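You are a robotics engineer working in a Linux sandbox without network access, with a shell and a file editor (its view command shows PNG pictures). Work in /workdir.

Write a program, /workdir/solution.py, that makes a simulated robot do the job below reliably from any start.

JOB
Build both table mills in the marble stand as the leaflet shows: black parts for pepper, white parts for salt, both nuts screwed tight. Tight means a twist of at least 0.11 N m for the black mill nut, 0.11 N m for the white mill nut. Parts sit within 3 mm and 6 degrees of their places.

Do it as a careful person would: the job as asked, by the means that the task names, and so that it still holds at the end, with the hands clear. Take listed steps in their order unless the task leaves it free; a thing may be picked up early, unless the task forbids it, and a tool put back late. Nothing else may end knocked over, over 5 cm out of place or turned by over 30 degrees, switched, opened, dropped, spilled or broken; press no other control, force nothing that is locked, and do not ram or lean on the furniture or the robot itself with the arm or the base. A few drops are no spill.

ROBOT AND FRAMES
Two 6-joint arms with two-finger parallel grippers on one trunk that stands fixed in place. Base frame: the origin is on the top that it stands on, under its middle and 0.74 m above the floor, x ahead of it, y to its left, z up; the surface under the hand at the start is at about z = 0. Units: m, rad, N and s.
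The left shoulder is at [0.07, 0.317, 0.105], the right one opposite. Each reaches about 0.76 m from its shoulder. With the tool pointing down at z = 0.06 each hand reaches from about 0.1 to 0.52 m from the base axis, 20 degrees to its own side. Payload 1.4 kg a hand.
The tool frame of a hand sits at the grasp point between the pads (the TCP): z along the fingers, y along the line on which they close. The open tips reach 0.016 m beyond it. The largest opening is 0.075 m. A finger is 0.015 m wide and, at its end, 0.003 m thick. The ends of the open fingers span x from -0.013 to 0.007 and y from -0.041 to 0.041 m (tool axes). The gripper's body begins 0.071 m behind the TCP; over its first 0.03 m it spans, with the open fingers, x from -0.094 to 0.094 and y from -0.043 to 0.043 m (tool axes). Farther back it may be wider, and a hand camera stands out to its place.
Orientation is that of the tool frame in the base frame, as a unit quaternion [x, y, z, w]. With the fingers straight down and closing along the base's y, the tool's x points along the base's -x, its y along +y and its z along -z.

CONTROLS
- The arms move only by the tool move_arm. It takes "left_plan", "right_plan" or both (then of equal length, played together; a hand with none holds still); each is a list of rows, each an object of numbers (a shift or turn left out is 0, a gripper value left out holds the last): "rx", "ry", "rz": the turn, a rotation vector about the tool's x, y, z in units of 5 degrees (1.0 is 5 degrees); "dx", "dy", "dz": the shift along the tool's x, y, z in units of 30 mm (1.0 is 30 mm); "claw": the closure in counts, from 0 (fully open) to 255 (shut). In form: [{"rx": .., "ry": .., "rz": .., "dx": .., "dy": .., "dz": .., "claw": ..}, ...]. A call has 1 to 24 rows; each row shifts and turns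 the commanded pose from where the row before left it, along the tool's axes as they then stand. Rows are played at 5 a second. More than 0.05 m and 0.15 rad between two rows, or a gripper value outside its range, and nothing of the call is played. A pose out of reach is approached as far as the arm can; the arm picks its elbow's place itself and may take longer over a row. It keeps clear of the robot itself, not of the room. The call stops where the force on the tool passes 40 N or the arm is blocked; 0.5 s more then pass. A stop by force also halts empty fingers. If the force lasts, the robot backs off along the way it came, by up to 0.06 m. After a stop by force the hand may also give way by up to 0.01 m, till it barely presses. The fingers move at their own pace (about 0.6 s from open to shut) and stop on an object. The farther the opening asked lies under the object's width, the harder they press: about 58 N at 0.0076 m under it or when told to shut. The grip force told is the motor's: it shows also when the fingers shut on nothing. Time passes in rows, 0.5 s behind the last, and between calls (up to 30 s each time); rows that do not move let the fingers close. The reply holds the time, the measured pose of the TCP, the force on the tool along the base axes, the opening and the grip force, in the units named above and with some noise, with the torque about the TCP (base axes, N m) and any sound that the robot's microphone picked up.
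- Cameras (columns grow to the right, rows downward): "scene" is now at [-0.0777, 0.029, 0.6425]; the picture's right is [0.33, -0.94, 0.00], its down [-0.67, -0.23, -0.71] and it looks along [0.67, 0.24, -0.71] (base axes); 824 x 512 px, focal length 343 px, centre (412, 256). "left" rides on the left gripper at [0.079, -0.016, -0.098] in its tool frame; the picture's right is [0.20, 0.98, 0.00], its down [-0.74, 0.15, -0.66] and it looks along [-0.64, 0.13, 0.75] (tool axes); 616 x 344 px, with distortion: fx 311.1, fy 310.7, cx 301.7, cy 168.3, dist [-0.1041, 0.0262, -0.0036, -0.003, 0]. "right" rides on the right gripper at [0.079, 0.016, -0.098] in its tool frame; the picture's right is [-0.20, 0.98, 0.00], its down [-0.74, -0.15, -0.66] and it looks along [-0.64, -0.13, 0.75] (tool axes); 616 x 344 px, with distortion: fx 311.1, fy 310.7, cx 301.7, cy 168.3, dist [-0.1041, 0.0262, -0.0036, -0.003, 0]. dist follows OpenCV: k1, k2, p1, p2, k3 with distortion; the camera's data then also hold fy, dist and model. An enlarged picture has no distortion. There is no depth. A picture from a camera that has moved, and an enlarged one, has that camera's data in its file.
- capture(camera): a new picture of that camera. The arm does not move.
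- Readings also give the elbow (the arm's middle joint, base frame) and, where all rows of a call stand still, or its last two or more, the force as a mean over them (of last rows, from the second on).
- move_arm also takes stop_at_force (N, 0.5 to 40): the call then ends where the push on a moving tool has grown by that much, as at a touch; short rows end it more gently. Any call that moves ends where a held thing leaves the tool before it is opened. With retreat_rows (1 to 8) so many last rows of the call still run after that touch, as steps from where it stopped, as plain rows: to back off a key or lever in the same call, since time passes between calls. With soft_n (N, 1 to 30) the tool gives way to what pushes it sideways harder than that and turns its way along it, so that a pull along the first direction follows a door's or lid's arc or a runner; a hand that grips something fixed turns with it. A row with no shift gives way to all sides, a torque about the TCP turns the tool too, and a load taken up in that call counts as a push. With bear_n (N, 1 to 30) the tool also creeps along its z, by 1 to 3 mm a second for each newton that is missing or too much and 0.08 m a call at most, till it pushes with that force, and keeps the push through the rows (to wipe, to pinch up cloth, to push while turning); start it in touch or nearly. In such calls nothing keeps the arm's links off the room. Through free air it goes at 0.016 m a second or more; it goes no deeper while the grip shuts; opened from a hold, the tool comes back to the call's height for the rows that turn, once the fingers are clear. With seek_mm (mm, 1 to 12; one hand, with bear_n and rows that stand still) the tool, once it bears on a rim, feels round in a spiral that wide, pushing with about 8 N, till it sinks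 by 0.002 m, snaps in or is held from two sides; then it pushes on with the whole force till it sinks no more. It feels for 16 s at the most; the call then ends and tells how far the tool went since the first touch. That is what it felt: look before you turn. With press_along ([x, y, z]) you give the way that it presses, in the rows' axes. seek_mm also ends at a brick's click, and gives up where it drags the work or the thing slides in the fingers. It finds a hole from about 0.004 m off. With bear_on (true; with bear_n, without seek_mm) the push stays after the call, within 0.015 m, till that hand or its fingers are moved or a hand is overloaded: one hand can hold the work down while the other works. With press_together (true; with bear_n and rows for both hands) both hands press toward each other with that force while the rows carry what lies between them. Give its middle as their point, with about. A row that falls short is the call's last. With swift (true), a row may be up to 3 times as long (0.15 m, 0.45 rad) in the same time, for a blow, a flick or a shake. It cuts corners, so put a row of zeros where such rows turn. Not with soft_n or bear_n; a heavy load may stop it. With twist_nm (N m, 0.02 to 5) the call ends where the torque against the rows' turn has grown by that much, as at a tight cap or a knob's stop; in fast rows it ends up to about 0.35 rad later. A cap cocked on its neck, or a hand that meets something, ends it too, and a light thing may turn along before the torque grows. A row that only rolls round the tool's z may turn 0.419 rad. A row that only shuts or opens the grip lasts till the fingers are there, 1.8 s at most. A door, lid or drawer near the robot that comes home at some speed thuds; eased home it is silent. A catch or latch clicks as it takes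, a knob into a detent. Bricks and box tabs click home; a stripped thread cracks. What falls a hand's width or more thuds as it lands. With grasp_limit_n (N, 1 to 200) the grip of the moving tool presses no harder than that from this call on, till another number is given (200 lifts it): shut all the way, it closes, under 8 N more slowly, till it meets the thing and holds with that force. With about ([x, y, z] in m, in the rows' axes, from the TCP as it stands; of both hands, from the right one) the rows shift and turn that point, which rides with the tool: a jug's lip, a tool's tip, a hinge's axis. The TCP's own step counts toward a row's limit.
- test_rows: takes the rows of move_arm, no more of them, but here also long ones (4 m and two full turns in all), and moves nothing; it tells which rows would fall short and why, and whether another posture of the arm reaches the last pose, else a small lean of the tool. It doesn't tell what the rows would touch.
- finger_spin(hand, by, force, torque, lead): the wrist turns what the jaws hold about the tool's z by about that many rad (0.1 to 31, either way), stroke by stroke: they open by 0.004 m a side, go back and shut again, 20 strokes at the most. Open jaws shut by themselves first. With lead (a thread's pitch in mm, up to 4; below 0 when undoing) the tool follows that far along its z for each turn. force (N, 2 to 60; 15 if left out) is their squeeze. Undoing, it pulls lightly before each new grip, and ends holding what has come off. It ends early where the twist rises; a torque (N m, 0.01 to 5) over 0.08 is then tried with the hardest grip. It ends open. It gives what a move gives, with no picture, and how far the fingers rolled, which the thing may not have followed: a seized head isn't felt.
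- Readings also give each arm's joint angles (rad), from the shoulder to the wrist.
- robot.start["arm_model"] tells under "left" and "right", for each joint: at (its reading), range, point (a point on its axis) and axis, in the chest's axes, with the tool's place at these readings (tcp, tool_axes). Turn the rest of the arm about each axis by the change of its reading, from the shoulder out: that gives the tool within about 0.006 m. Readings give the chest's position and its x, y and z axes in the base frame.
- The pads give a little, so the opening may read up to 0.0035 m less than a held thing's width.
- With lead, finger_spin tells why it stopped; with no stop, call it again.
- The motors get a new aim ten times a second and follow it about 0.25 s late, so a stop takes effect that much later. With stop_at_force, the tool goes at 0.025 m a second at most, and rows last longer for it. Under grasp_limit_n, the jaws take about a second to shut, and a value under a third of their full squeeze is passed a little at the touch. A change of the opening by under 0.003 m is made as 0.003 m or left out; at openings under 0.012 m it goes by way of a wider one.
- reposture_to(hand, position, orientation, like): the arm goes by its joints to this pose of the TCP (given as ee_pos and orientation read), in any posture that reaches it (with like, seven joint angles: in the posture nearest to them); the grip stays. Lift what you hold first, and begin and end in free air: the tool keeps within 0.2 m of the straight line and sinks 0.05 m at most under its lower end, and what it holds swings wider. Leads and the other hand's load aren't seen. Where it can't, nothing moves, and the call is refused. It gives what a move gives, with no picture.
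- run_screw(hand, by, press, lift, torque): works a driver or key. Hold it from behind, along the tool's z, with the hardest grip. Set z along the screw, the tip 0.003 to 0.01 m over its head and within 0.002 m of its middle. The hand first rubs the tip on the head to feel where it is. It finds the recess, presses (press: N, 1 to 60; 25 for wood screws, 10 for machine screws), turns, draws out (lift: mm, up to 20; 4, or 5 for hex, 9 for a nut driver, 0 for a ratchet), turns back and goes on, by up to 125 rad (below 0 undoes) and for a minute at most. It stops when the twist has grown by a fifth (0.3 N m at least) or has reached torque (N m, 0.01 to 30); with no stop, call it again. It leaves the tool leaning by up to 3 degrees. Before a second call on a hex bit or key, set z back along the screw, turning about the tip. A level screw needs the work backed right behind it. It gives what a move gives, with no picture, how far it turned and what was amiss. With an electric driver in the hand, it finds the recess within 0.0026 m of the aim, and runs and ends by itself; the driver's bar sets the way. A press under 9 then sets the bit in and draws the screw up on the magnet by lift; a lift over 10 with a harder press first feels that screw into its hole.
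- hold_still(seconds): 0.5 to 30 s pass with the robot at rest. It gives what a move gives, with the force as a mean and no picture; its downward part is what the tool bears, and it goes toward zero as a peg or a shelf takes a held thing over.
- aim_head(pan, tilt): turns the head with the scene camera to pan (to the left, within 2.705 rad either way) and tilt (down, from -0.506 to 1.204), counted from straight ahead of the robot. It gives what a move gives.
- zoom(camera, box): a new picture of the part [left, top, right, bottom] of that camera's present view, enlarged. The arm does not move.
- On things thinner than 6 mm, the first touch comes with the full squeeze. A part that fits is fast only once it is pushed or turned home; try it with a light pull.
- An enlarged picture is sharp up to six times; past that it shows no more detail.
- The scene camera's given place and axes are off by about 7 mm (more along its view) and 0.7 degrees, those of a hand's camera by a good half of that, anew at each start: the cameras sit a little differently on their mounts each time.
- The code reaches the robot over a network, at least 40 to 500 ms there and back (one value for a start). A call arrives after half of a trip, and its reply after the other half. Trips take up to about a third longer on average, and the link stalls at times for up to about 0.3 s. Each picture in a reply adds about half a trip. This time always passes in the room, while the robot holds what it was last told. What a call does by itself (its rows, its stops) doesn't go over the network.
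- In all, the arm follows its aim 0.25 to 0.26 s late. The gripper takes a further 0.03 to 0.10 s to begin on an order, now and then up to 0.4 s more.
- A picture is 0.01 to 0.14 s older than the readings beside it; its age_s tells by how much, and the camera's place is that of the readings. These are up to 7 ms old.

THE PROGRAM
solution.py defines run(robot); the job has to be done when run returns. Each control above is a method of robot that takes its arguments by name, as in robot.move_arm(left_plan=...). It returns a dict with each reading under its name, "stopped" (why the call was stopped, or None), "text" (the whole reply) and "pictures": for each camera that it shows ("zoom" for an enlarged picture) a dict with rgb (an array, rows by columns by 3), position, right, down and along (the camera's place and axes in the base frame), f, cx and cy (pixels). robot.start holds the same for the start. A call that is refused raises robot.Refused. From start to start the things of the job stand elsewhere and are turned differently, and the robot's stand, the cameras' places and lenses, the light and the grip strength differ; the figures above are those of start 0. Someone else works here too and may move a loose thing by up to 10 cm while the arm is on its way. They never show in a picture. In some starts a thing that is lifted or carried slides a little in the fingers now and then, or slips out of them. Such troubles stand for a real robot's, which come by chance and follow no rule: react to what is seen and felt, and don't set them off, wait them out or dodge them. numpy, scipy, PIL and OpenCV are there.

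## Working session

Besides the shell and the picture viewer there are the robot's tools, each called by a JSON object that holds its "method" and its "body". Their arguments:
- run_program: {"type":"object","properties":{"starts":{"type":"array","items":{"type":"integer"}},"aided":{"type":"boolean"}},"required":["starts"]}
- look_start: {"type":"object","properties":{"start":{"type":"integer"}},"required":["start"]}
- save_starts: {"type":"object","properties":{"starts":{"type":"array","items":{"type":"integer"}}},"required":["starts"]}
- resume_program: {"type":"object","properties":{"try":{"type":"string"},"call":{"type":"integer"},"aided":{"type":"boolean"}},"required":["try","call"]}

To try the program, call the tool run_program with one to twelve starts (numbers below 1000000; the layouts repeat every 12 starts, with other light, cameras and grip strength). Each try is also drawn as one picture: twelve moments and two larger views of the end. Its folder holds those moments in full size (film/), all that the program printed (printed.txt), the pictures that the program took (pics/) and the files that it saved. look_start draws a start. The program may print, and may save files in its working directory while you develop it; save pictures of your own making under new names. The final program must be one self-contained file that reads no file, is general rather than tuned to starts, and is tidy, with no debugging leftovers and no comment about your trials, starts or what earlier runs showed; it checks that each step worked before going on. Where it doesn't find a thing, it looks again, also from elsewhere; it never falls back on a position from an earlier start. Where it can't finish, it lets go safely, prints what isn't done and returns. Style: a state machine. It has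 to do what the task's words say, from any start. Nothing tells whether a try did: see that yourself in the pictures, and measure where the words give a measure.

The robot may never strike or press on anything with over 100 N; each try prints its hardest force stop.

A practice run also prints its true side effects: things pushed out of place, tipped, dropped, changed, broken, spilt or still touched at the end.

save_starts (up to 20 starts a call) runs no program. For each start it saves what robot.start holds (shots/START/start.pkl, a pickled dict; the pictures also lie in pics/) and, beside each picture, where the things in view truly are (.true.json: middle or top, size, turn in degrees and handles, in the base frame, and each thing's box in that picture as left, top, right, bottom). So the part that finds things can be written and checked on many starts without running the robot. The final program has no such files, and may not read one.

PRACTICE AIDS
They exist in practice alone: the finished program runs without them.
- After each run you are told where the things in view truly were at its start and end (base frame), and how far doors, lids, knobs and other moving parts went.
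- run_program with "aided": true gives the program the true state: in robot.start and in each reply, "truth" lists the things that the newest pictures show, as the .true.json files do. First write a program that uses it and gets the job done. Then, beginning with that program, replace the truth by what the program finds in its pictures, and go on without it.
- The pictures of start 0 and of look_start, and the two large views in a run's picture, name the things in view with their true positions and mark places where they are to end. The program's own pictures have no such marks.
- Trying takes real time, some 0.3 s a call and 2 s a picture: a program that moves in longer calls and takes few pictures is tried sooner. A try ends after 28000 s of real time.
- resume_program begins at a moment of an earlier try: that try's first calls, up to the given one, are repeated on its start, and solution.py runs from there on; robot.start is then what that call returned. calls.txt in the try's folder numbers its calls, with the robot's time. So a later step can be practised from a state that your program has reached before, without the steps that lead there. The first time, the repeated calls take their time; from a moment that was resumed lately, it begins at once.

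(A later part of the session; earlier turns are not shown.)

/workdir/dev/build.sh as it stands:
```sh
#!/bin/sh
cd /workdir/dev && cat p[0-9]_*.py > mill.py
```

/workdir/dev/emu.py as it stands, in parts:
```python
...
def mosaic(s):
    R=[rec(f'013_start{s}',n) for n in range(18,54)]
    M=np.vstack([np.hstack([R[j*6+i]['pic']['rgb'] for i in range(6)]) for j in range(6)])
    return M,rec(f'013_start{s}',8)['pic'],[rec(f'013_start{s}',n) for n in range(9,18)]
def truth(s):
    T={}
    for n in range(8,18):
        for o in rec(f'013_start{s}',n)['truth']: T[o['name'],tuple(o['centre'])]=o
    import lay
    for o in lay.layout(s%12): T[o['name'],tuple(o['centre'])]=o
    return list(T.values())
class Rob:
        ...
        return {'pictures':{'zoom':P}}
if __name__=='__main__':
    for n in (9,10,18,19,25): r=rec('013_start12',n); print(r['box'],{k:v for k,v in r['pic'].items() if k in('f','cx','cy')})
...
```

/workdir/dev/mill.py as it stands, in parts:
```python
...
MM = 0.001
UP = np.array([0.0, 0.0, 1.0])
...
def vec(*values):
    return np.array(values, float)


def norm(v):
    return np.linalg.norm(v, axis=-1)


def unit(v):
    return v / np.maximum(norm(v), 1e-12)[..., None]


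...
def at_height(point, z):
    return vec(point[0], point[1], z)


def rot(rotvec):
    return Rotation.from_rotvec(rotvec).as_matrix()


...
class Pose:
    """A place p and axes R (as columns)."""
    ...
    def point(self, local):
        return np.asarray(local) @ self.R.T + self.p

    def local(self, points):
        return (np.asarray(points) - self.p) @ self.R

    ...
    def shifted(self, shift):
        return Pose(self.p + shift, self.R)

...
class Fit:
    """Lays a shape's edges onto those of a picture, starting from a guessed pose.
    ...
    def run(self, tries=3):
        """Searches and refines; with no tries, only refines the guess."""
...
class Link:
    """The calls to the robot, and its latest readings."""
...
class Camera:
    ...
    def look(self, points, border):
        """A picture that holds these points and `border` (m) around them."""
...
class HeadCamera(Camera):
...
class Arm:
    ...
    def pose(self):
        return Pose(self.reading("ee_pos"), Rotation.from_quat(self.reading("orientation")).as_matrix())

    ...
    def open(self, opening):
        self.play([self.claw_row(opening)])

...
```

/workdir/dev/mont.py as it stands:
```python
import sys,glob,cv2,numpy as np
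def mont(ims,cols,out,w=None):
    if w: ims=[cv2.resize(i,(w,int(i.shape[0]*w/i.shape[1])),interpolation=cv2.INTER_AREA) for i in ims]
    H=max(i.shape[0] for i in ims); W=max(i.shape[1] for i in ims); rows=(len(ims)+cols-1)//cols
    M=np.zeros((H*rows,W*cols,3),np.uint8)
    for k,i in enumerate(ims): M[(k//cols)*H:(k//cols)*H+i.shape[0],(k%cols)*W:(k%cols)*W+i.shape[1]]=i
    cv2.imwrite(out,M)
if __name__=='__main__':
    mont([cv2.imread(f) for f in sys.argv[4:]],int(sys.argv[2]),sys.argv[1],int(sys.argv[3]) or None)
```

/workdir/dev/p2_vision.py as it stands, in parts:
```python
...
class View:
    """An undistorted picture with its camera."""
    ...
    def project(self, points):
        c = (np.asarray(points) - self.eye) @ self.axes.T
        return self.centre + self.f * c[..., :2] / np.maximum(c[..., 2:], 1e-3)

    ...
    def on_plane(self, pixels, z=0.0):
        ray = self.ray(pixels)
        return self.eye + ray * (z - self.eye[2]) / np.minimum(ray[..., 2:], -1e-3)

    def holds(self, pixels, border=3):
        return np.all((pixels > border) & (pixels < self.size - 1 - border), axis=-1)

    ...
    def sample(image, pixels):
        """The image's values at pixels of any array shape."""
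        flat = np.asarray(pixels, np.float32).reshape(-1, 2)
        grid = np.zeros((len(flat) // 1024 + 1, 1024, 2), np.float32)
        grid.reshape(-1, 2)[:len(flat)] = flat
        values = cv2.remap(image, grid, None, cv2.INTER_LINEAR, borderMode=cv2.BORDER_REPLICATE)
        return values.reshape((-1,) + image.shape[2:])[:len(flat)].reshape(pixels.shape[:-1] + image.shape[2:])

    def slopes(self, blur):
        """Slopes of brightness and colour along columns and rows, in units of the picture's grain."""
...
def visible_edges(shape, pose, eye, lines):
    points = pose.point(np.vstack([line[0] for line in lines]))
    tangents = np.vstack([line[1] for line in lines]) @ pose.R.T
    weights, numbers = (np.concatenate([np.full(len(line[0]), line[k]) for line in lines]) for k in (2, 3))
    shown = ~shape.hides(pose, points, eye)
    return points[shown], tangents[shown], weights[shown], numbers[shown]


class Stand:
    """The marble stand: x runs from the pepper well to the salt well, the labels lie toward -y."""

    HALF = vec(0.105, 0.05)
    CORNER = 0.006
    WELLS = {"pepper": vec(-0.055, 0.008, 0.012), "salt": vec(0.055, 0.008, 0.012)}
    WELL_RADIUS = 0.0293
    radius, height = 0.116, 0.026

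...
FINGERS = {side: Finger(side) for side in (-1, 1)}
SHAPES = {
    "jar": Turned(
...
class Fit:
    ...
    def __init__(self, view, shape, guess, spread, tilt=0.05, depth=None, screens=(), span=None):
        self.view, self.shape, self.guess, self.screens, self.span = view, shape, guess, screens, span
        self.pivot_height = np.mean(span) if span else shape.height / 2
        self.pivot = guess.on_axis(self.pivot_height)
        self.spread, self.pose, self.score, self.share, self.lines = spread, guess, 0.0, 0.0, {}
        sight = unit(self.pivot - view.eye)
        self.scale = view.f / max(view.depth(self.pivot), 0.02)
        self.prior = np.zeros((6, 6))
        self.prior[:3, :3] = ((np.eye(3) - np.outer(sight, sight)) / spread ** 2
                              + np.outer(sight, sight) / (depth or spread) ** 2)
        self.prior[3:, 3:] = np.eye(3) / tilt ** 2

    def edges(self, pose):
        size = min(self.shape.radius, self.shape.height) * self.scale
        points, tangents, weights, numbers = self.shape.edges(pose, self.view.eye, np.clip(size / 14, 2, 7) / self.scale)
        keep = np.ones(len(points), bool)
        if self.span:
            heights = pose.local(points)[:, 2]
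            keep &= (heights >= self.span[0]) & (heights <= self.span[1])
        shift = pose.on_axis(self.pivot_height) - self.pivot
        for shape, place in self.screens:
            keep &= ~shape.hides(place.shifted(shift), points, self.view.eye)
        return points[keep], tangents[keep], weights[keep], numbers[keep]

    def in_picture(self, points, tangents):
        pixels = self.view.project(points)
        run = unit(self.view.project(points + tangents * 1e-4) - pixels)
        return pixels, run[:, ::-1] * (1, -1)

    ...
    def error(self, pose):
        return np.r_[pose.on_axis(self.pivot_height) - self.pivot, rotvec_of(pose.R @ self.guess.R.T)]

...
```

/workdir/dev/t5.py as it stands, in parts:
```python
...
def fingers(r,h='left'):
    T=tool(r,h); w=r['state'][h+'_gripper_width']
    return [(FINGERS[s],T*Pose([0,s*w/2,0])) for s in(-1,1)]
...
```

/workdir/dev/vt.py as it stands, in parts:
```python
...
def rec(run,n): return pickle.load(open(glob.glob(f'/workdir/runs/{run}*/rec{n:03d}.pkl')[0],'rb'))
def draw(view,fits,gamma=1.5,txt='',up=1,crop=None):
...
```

View /tmp/a.png

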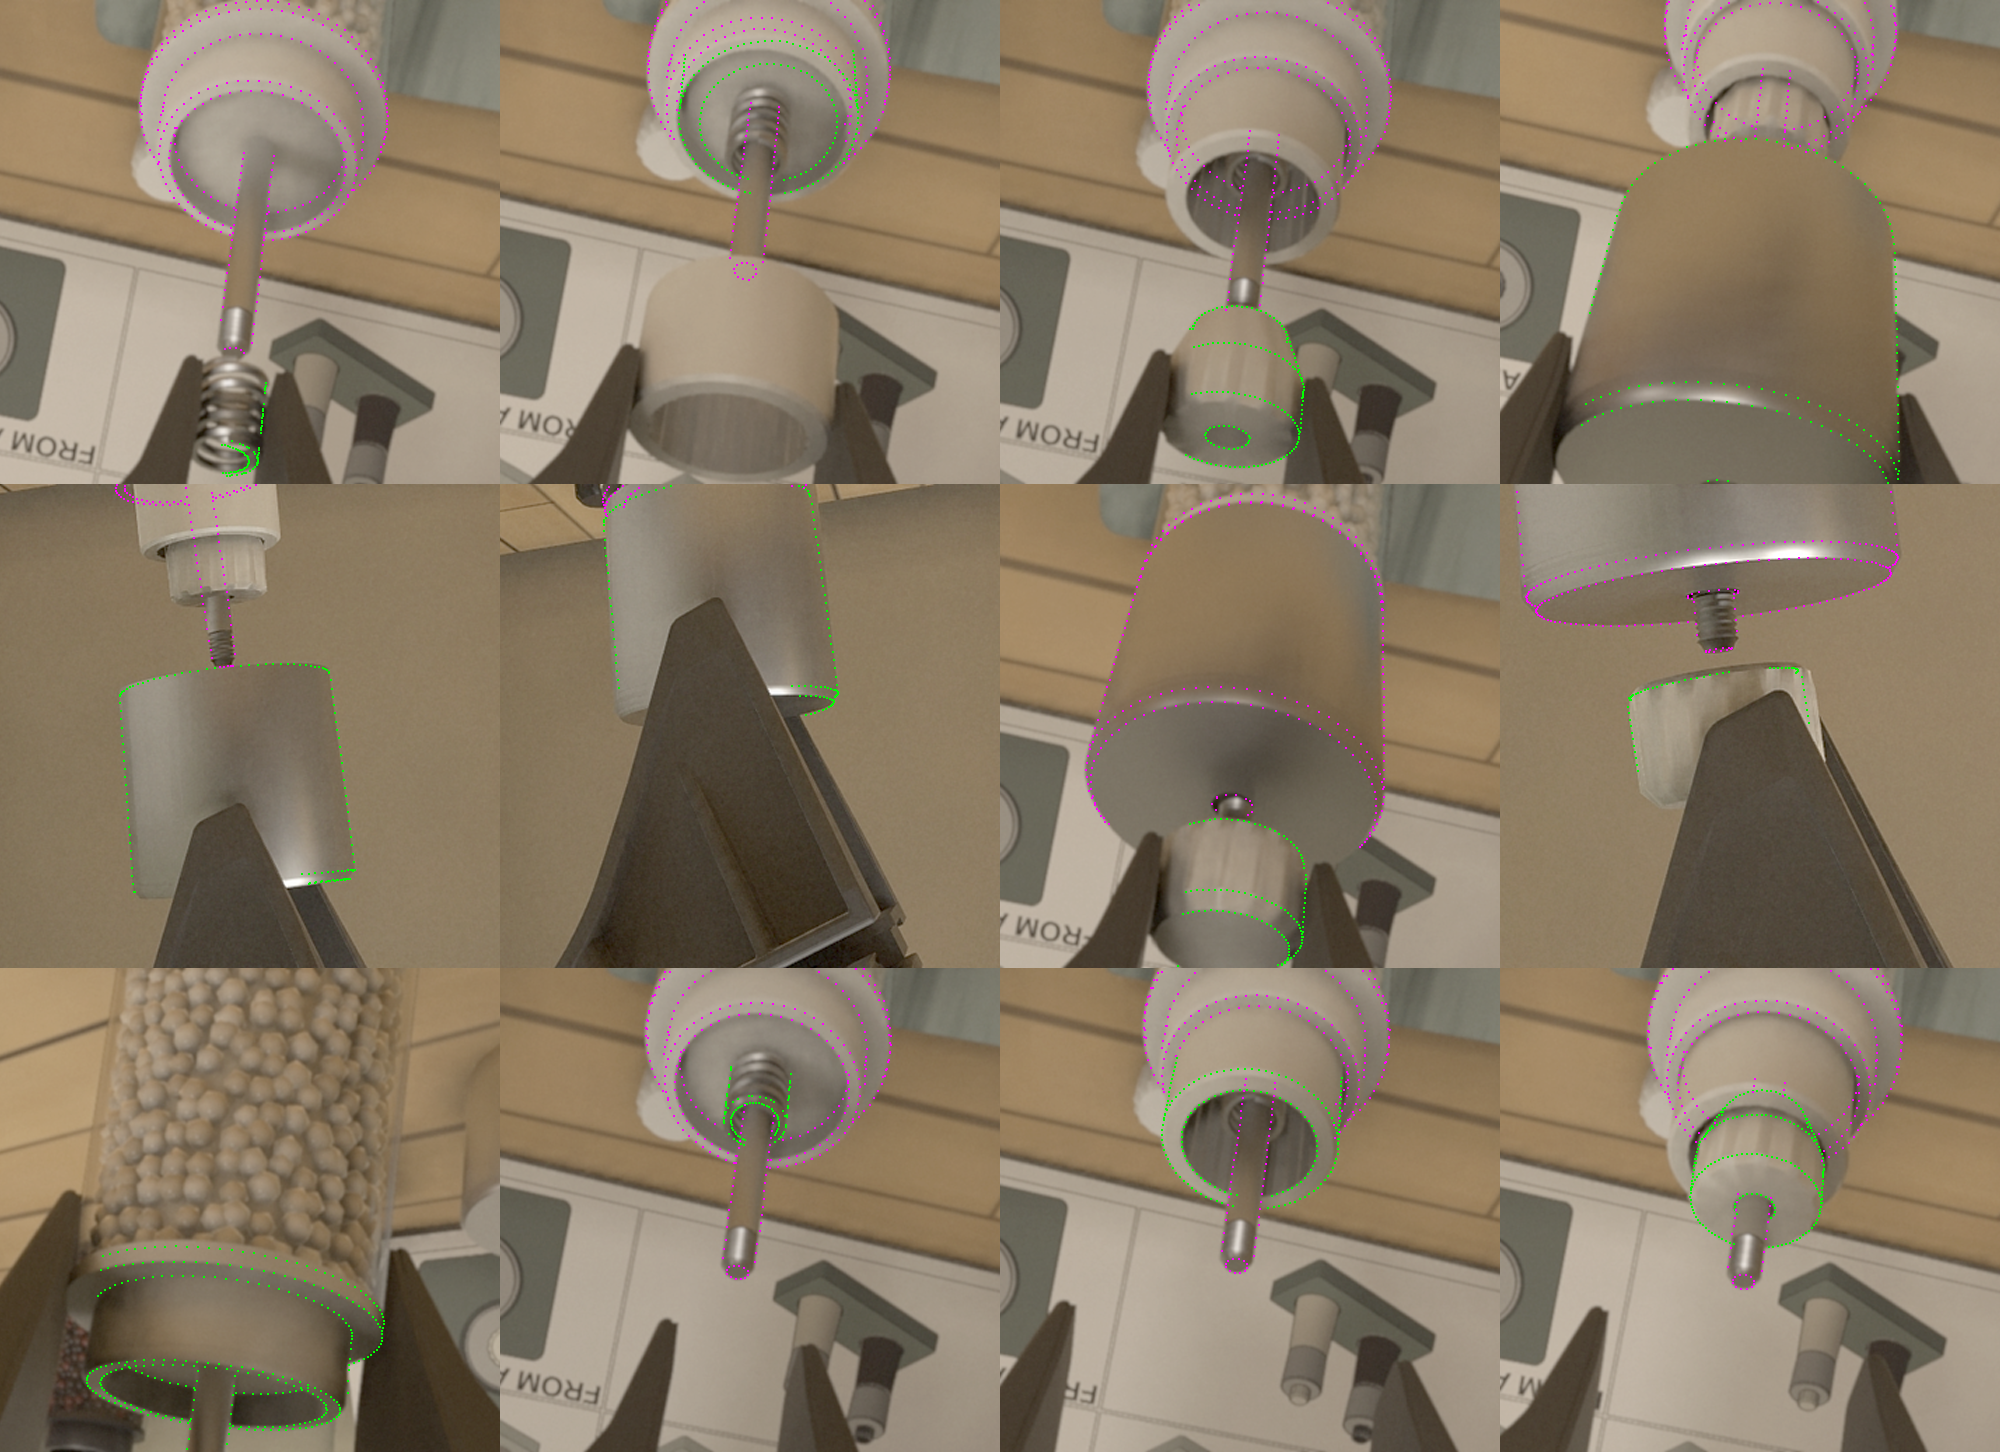

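```bash
cd /workdir/dev; cat >> vt.py <<'E'
def tool(r,h='left'): return Pose(r['state'][h+'_ee_pos'],Rotation.from_quat(r['state'][h+'_orientation']).as_matrix())
E
cat > t6.py <<'E'
from vt import *
from scipy.optimize import minimize
import sys
# lines: A outer (x fixed), B inner on the pad
def lines(p):
    A=[(6,p[0],15.3),(6.6,p[1],9),(7.2,p[2],2),(8,p[3],-6),(8,p[4],-18)]
    B=[(p[5],0,p[9]),(p[6],0,p[9]),(p[7],0,4),(p[8],0,-12)]
    return A,B
class Jaws:
    radius=height=.03
    def __init__(s,w,p): s.w,s.p=w,p
    def edges(s,pose,eye,spacing):
        L=[]
        for side in(-1,1):
            for k,line in enumerate(lines(s.p)):
                C=np.array(line,float)*MM*(1,side,1)+(0,side*s.w/2,0)
                for i,(a,b) in enumerate(zip(C,C[1:])):
                    t=(np.arange(8)[:,None]+.5)/8; L.append((a+(b-a)*t,unit(b-a)+0*t,np.ones(8),np.full(8,k*4+i+(side+1)*5)))
        P,T,w,n=(np.concatenate(x) for x in zip(*L)); return pose.point(P),T@pose.R.T,w,n
D=[]
for s in range(12,24):
    for h,ns in(('left',(0,1,3)),('right',(4,5,7))):
        for n in ns:
            r=rec(f'013_start{s}',n); D.append((s,h,View(r['pic']),tool(r,h),r['state'][h+'_gripper_width']))
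p=np.array([2.2,4.2,6.5,10.5,17,5.5,-7,-19,-35,16.])
def fit(d,p): return Fit(d[2],Jaws(d[4],p),d[3],.003,tilt=.007).run(2)
for it in range(4):
    F=[fit(d,p) for d in D]
    E=np.array([d[3].local(f.pose.p)*1000 for d,f in zip(D,F)])
    print(p,np.mean([f.score for f in F]),'mean',E[np.arange(72)//3%2==0].mean(0),E[np.arange(72)//3%2==1].mean(0),'sd',E.std(0),'rep',np.median(E.reshape(-1,3,3).std(1),0))
    if it==3: break
    m=E.mean(0)*(1,0,1)/1000
    def cost(p):
        c=0
        for d,f in list(zip(D,F))[2::3]:
            P,T,_,_=Jaws(d[4],p).edges(f.pose.shifted(-d[3].R@m),0,0); px,n=f.in_picture(P,T)
            gx,gy=(d[2].sample(g,px) for g in d[2].slopes(2.5 if it<2 else 1.2)); c-=np.sqrt(norm(gx*n[:,:1]+gy*n[:,1:])).mean()
        return c
    p=minimize(cost,p,method='Powell',options=dict(maxiter=2,xtol=.05),bounds=[(x-2.5,x+2.5) for x in p]).x
print(np.round(E.reshape(-1,3,3).mean(1),1).T)
mont([draw(D[i][2],[F[i]],up=1.5,gamma=2.2) for i in (2,3,38,47)],2,'/tmp/a.png')
E
python t6.py
```

```text
[  2.2   4.2   6.5  10.5  17.    5.5  -7.  -19.  -35.   16. ] 0.4502088230223867 mean [-0.33  0.56 -3.07] [-0.98  1.93 -2.28] sd [2.88 2.58 2.58] rep [0.63 0.23 1.04]
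[  2.85   3.57   4.02   8.02  14.52   4.57  -4.52 -16.52 -32.52  15.49] 0.6565840622348146 mean [ 0.66  0.54 -1.77] [-0.57  1.76 -1.25] sd [3.03 2.49 2.8 ] rep [0.27 0.18 0.46]
[  2.62   3.54   4.05   5.57  12.02   4.56  -3.91 -14.02 -30.02  14.92] 0.8012427301306496 mean [ 0.76  0.54 -0.74] [-0.3   1.96 -0.67] sd [3.26 2.54 3.15] rep [0.2  0.14 0.3 ]
[  2.76   3.66   4.39   4.93   9.55   5.43  -4.47 -13.53 -27.55  14.43] 0.8815887515284209 mean [ 0.53  0.54 -0.43] [-0.23  1.86 -0.81] sd [3.34 2.47 3.38] rep [0.19 0.14 0.26]
[[-1.9  3.4 -1.8 -1.   2.7 -8.6  0.4 -4.3  3.3 -6.5  1.1  2.9 -1.3  0.6 -2.  -2.4  1.9  6.   2.2  4.3  1.   1.2  0.8  1.7]
 [-1.3  5.2 -3.1  3.  -0.2  0.5  0.7  1.6  3.9 -1.4 -2.5  1.5 -1.5  3.3  0.3  1.6  1.9 -0.4  3.7  5.   1.2  4.8  3.4 -2.4]
 [ 5.3 -1.  -3.5 -1.2 -2.5  3.4  4.5 -0.1 -3.4  2.9 -0.7 -4.9 -0.4  4.5  4.6 -2.4 -5.2 -2.6 -2.6 -3.   1.2 -6.4 -2.4  1. ]]
```

View /tmp/a.png

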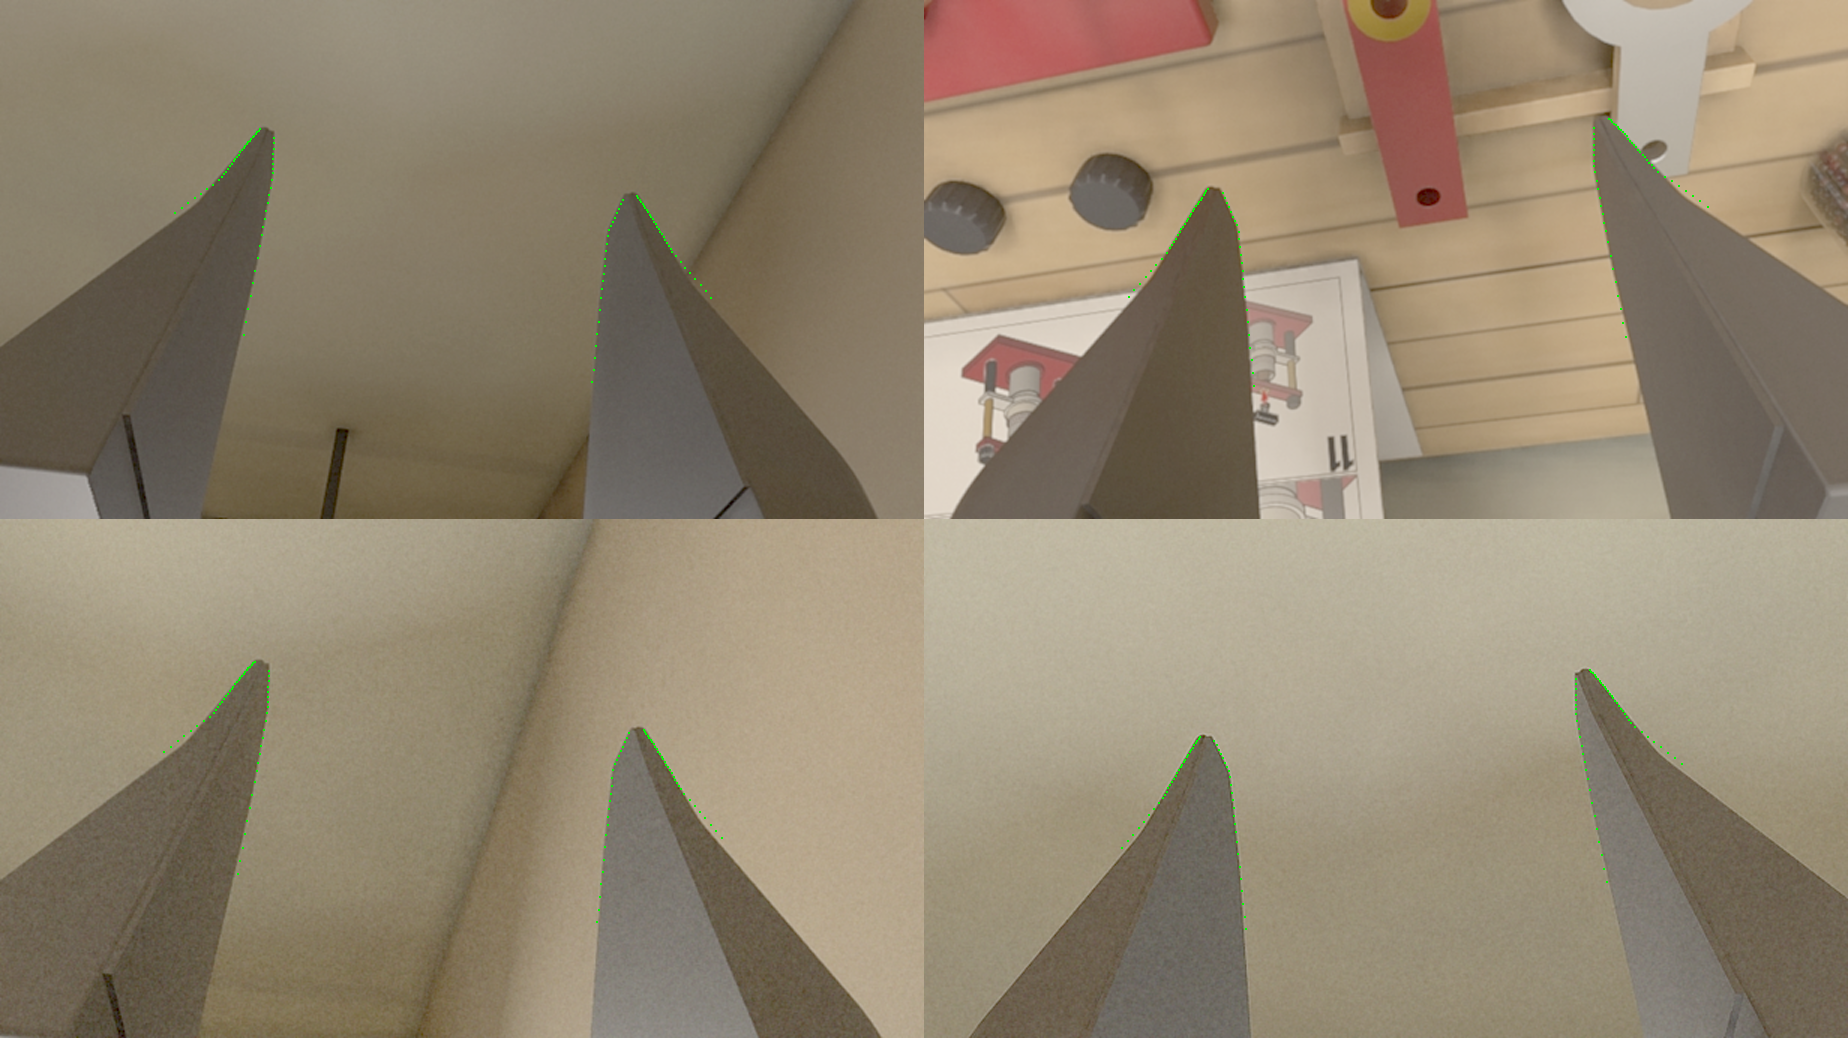

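```bash
cd /workdir/dev; python - <<'E'
exec(open('t6.py').read().split('D=[]')[0])
p=np.array([2.76,3.66,4.39,4.93,8.3,5.43,-4.47,-13.3,-26,14.43])
for d in (-.5,0,.5):
    E=[]
    for s in range(12,24):
        for h,ns in(('left',(1,2)),('right',(5,6))):
            e=[]
            for n in ns:
                r=rec(f'013_start{s}',n); T=tool(r,h); w=r['state'][h+'_gripper_width']
                f=Fit(View(r['pic']),Jaws(w+2*d*MM,p),T,.004,tilt=.003).run(2); e.append(np.r_[T.local(f.pose.p)*1000,f.score,w*1000])
            E.append(e)
    E=np.array(E); print(d,np.median(E[:,1]-E[:,0],0),E[:,0].mean(0),E[:,1].mean(0))
E
```

```text
-0.5 [  1.66  -0.14  -2.69  -0.11 -44.8 ] [ 0.77  1.43 -1.26  0.94 74.98] [ 2.93  1.24 -4.58  0.85 30.05]
0 [  0.45  -0.06  -0.56  -0.11 -44.8 ] [ 0.03  1.38 -0.11  0.96 74.98] [ 0.78  1.25 -1.12  0.85 30.05]
0.5 [ -0.74  -0.07   1.48  -0.11 -44.8 ] [-0.9   1.39  1.41  0.95 74.98] [-1.38  1.26  2.37  0.84 30.05]
```

```bash
cd /workdir/dev; python - <<'E'
s=open('p2_vision.py').read()
a=s.index('class Stand:'); b=s.index('SHAPES = {')
s=s[:a]+'''class Block:
    """A convex solid, given by its corners, with `lines` (corners, weight) that show as edges; all in mm."""

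    def __init__(self, corners, lines=()):
        self.corners = np.array(corners, float) * MM
        self.lines = [(np.array(line, float) * MM, weight) for line, weight in lines]
        self.planes = np.unique(ConvexHull(self.corners).equations.round(6), axis=0)
        self.radius, self.height = norm(self.corners[:, :2]).max(), self.corners[:, 2].max()

    @staticmethod
    def slab(length, width, height, lines=()):
        ring = [(x * length / 2, y * width / 2) for x, y in ((-1, -1), (1, -1), (1, 1), (-1, 1), (-1, -1))]
        top, foot = ([(x, y, z) for x, y in ring] for z in (height, 0))
        return Block(top + foot, [(top, 1.0), (foot, 0.3), *lines])

    def gap(self, pose, points):
        """How far the points lie outside, at the least."""
        return (pose.local(points) @ self.planes[:, :3].T + self.planes[:, 3]).max(axis=-1)

    def hides(self, pose, points, eye):
        start = pose.local(points)
        outside = start @ self.planes[:, :3].T + self.planes[:, 3] + 0.2 * MM
        closing = (pose.local(eye) - start) @ self.planes[:, :3].T
        crossing = -outside / np.where(np.abs(closing) < 1e-12, 1e-12, closing)
        enters = np.where(closing < 0, crossing, 0.0).max(axis=1)
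        leaves = np.where(closing >= 0, crossing, 1.0).min(axis=1)
        return enters < leaves

    def edges(self, pose, eye, spacing):
        lines = []
        for number, (corners, weight) in enumerate(self.lines):
            for a, b in zip(corners, corners[1:]):
                count = max(1, int(norm(b - a) / spacing))
                t = (np.arange(count)[:, None] + 0.5) / count
                lines.append((a + (b - a) * t, unit(b - a) + 0 * t, weight, number))
        return visible_edges(self, pose, eye, lines)


class Balls:
    """Balls that may stand in the way of a look."""

    def __init__(self, centres, radii):
        self.centres, self.radii = centres, radii

    def hides(self, pose, points, eye):
        start = pose.local(points)
        ray = pose.local(eye) - start
        toward = self.centres - start[:, None]
        share = np.clip(np.sum(toward * ray[:, None], axis=-1) / np.sum(ray * ray, axis=-1)[:, None], 0, 1)
        return (norm(toward - share[..., None] * ray[:, None]) < self.radii).any(axis=1)


def circle(x, y, z, radius):
    return [(x + radius * np.cos(t), y + radius * np.sin(t), z) for t in np.linspace(0, 2 * np.pi, 41)]


def fingertips(opening):
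    """The outlines of both fingertips as the hand's own camera sees them, in the tool's frame."""
    back = [(6, 2.9, 15.5), (6.6, 3.8, 9.6), (7.2, 4.5, 2.6), (8, 5.1, -5.4), (8, 8.4, -17.4)]
    pad = [(5.4, 0.15, 15), (-4.5, 0.15, 15), (-13.3, 0.15, 4.6), (-26, 0.15, -11.4)]
    lines = [([(x, side * (opening / MM / 2 + y), z) for x, y, z in line], 1.0)
             for side in (-1, 1) for line in (back, pad)]
    return Block([(x, y, z) for x in (-95, 12) for y in (-45, 45) for z in (-85, -60)] + [(-95, 0, -59)], lines)


def finger(side):
    """One finger as two blocks, in the tool's frame but with its pad on y = 0."""
    pieces = ([(-6, 16.5, 3), (6.5, 16.5, 3), (8.5, -18, 9), (-38, -18, 7)],
              [(8.5, -18, 9), (-38, -18, 7), (9, -45, 30), (-95, -50, 20), (9, -70, 30), (-95, -70, 20)])
    return [Block([(x, side * y, z) for x, z, thickness in piece for y in (0, thickness)]) for piece in pieces]


FINGERS = {side: finger(side) for side in (-1, 1)}

# The stand's wells lie along its x; its labels lie toward -y.
WELLS = [vec(x, 0.008, 0.012) for x in (-0.055, 0.055)]
LABELS = [vec(x, -0.037, 0.026) for x in (-0.055, 0.055)]
STAND = Block.slab(210, 100, 26, [(circle(x, 8, 26, 29.3), 1.5) for x in (-55, 55)])
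PEGS = [vec(x, 0.0, 0.009) for x in (-0.083, -0.021, 0.021, 0.083)]
BOARD = Block.slab(210, 44, 9)
'''+s[b:]
s=s.replace('''        size = min(self.shape.radius, self.shape.height) * self.scale
        points, tangents, weights, numbers = self.shape.edges(pose, self.view.eye, np.clip(size / 14, 2, 7) / self.scale)
''','''        spacing = np.clip(self.shape.radius * self.scale / 14, 2, 7) / self.scale
        points, tangents, weights, numbers = self.shape.edges(pose, self.view.eye, spacing)
''')
s=s.replace('''        self.pivot_height = np.mean(span) if span else shape.height / 2
''','''        self.pivot_height = np.mean(span) if span else max(shape.height, 0) / 2
''')
open('p2_vision.py','w').write(s)
E
sh build.sh; cat > t7.py <<'E'
from emu import *
def top(views,res=.001):
    e=views[0].eye; H,W=int(.95/res),int(1.6/res)
    t=View(dict(rgb=np.zeros((H,W,3)),position=e,right=(0,-1,0),down=(-1,0,0),along=(0,0,-1),f=e[2]/res,cx=(.85-e[1])/res,cy=(.85-e[0])/res))
    P=t.on_plane(np.stack(np.meshgrid(np.arange(W),np.arange(H)),-1))
    for v in views:
        px=v.project(P).astype(np.float32); ok=v.holds(px,-1.5)
        t.rgb[ok]=cv2.remap(v.rgb,px,None,cv2.INTER_LINEAR,borderMode=cv2.BORDER_REPLICATE)[ok]
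    return t
if __name__=='__main__':
  ims=[]
  for s in (16,18,21):
    r=Rob(s); t=top([View(x['pic']) for x in r.T]); h=HeadCamera(Link(r),'scene')
    o=[o for o in truth(s) if 'board' in o['name']][0]; P=Pose(at_height(o['centre'],0),rot(UP*np.radians(o['yaw'])))
    v=h.look(P.point(BOARD.corners),.02); f=Fit(v,BOARD,P,.01,.02,depth=.001).run(); print(f.score,f.lines)
    a,b=np.meshgrid(np.arange(-.12,.12,.0003),np.arange(-.03,.03,.0003))
    im=v.sample(v.rgb,v.project(f.pose.point(np.stack([a,b,0*a+.02],-1))))[:,:,::-1].astype(np.uint8).copy()
    for x in range(-110,111,10): im[::4,int((x+120)/.3)]=(0,255,0); cv2.putText(im,str(x),(int((x+120)/.3)-10,10),0,.3,(0,0,0))
    im[100,::4]=(0,255,0); ims.append(im)
  mont(ims,1,'/tmp/a.png')
  # leaflet lean
  v=View(rec('013_start21',8)['pic']); o=[o for o in truth(21) if 'leaflet' in o['name']][0]; print(o)
  for dep in (140,150,160,170,180,193):
    L=Block([(0,y,0) for y in(-210,210)]+[(dep,y,z) for y in (-210,210) for z in (0,265)],[([(0,-210,0),(0,210,0),(dep,210,265),(dep,-210,265),(0,-210,0)],1)])
    f=Fit(v,L,Pose([.577-.0965,.147,0],rot(UP*.017)),.01,.01,depth=.003).run(); print(dep,f.score,f.pose.p,np.degrees(f.error(f.pose)[3:]))
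E
python t7.py
```

```text
0.9546019637174048 {np.int64(0): np.float64(0.9889666072485483), np.int64(1): np.float64(0.7255043401764468)}
0.9705275254692877 {np.int64(0): np.float64(0.9888301036502888), np.int64(1): np.float64(0.8485103375959446)}
0.9312809853559096 {np.int64(0): np.float64(0.9786669231753131), np.int64(1): np.float64(0.6153747332265516)}
{'name': 'leaflet', 'centre': [0.577, 0.147, 0.133], 'size': [0.42, 0.193, 0.265], 'yaw': -89.0, 'tilt': 0, 'foot_top_z': [0.0, 0.265], 'box': [-27, 93, 346, 360]}
140 0.9626220685514257 [ 0.48  0.14 -0.  ] [-0.16  0.32 -0.3 ]
150 0.9892517980545309 [ 0.48  0.14 -0.01] [-0.02 -0.07 -0.07]
160 0.7297886163395456 [ 0.48  0.14 -0.01] [-0.08  0.01 -0.14]
170 0.8115346550702229 [ 0.47  0.14 -0.01] [-0.18  0.02  0.21]
180 0.8983142210060251 [ 0.47  0.14 -0.02] [-0.03 -0.16 -0.05]
193 0.7922483187900122 [ 0.47  0.14 -0.02] [ 0.3   0.24 -0.24]
```

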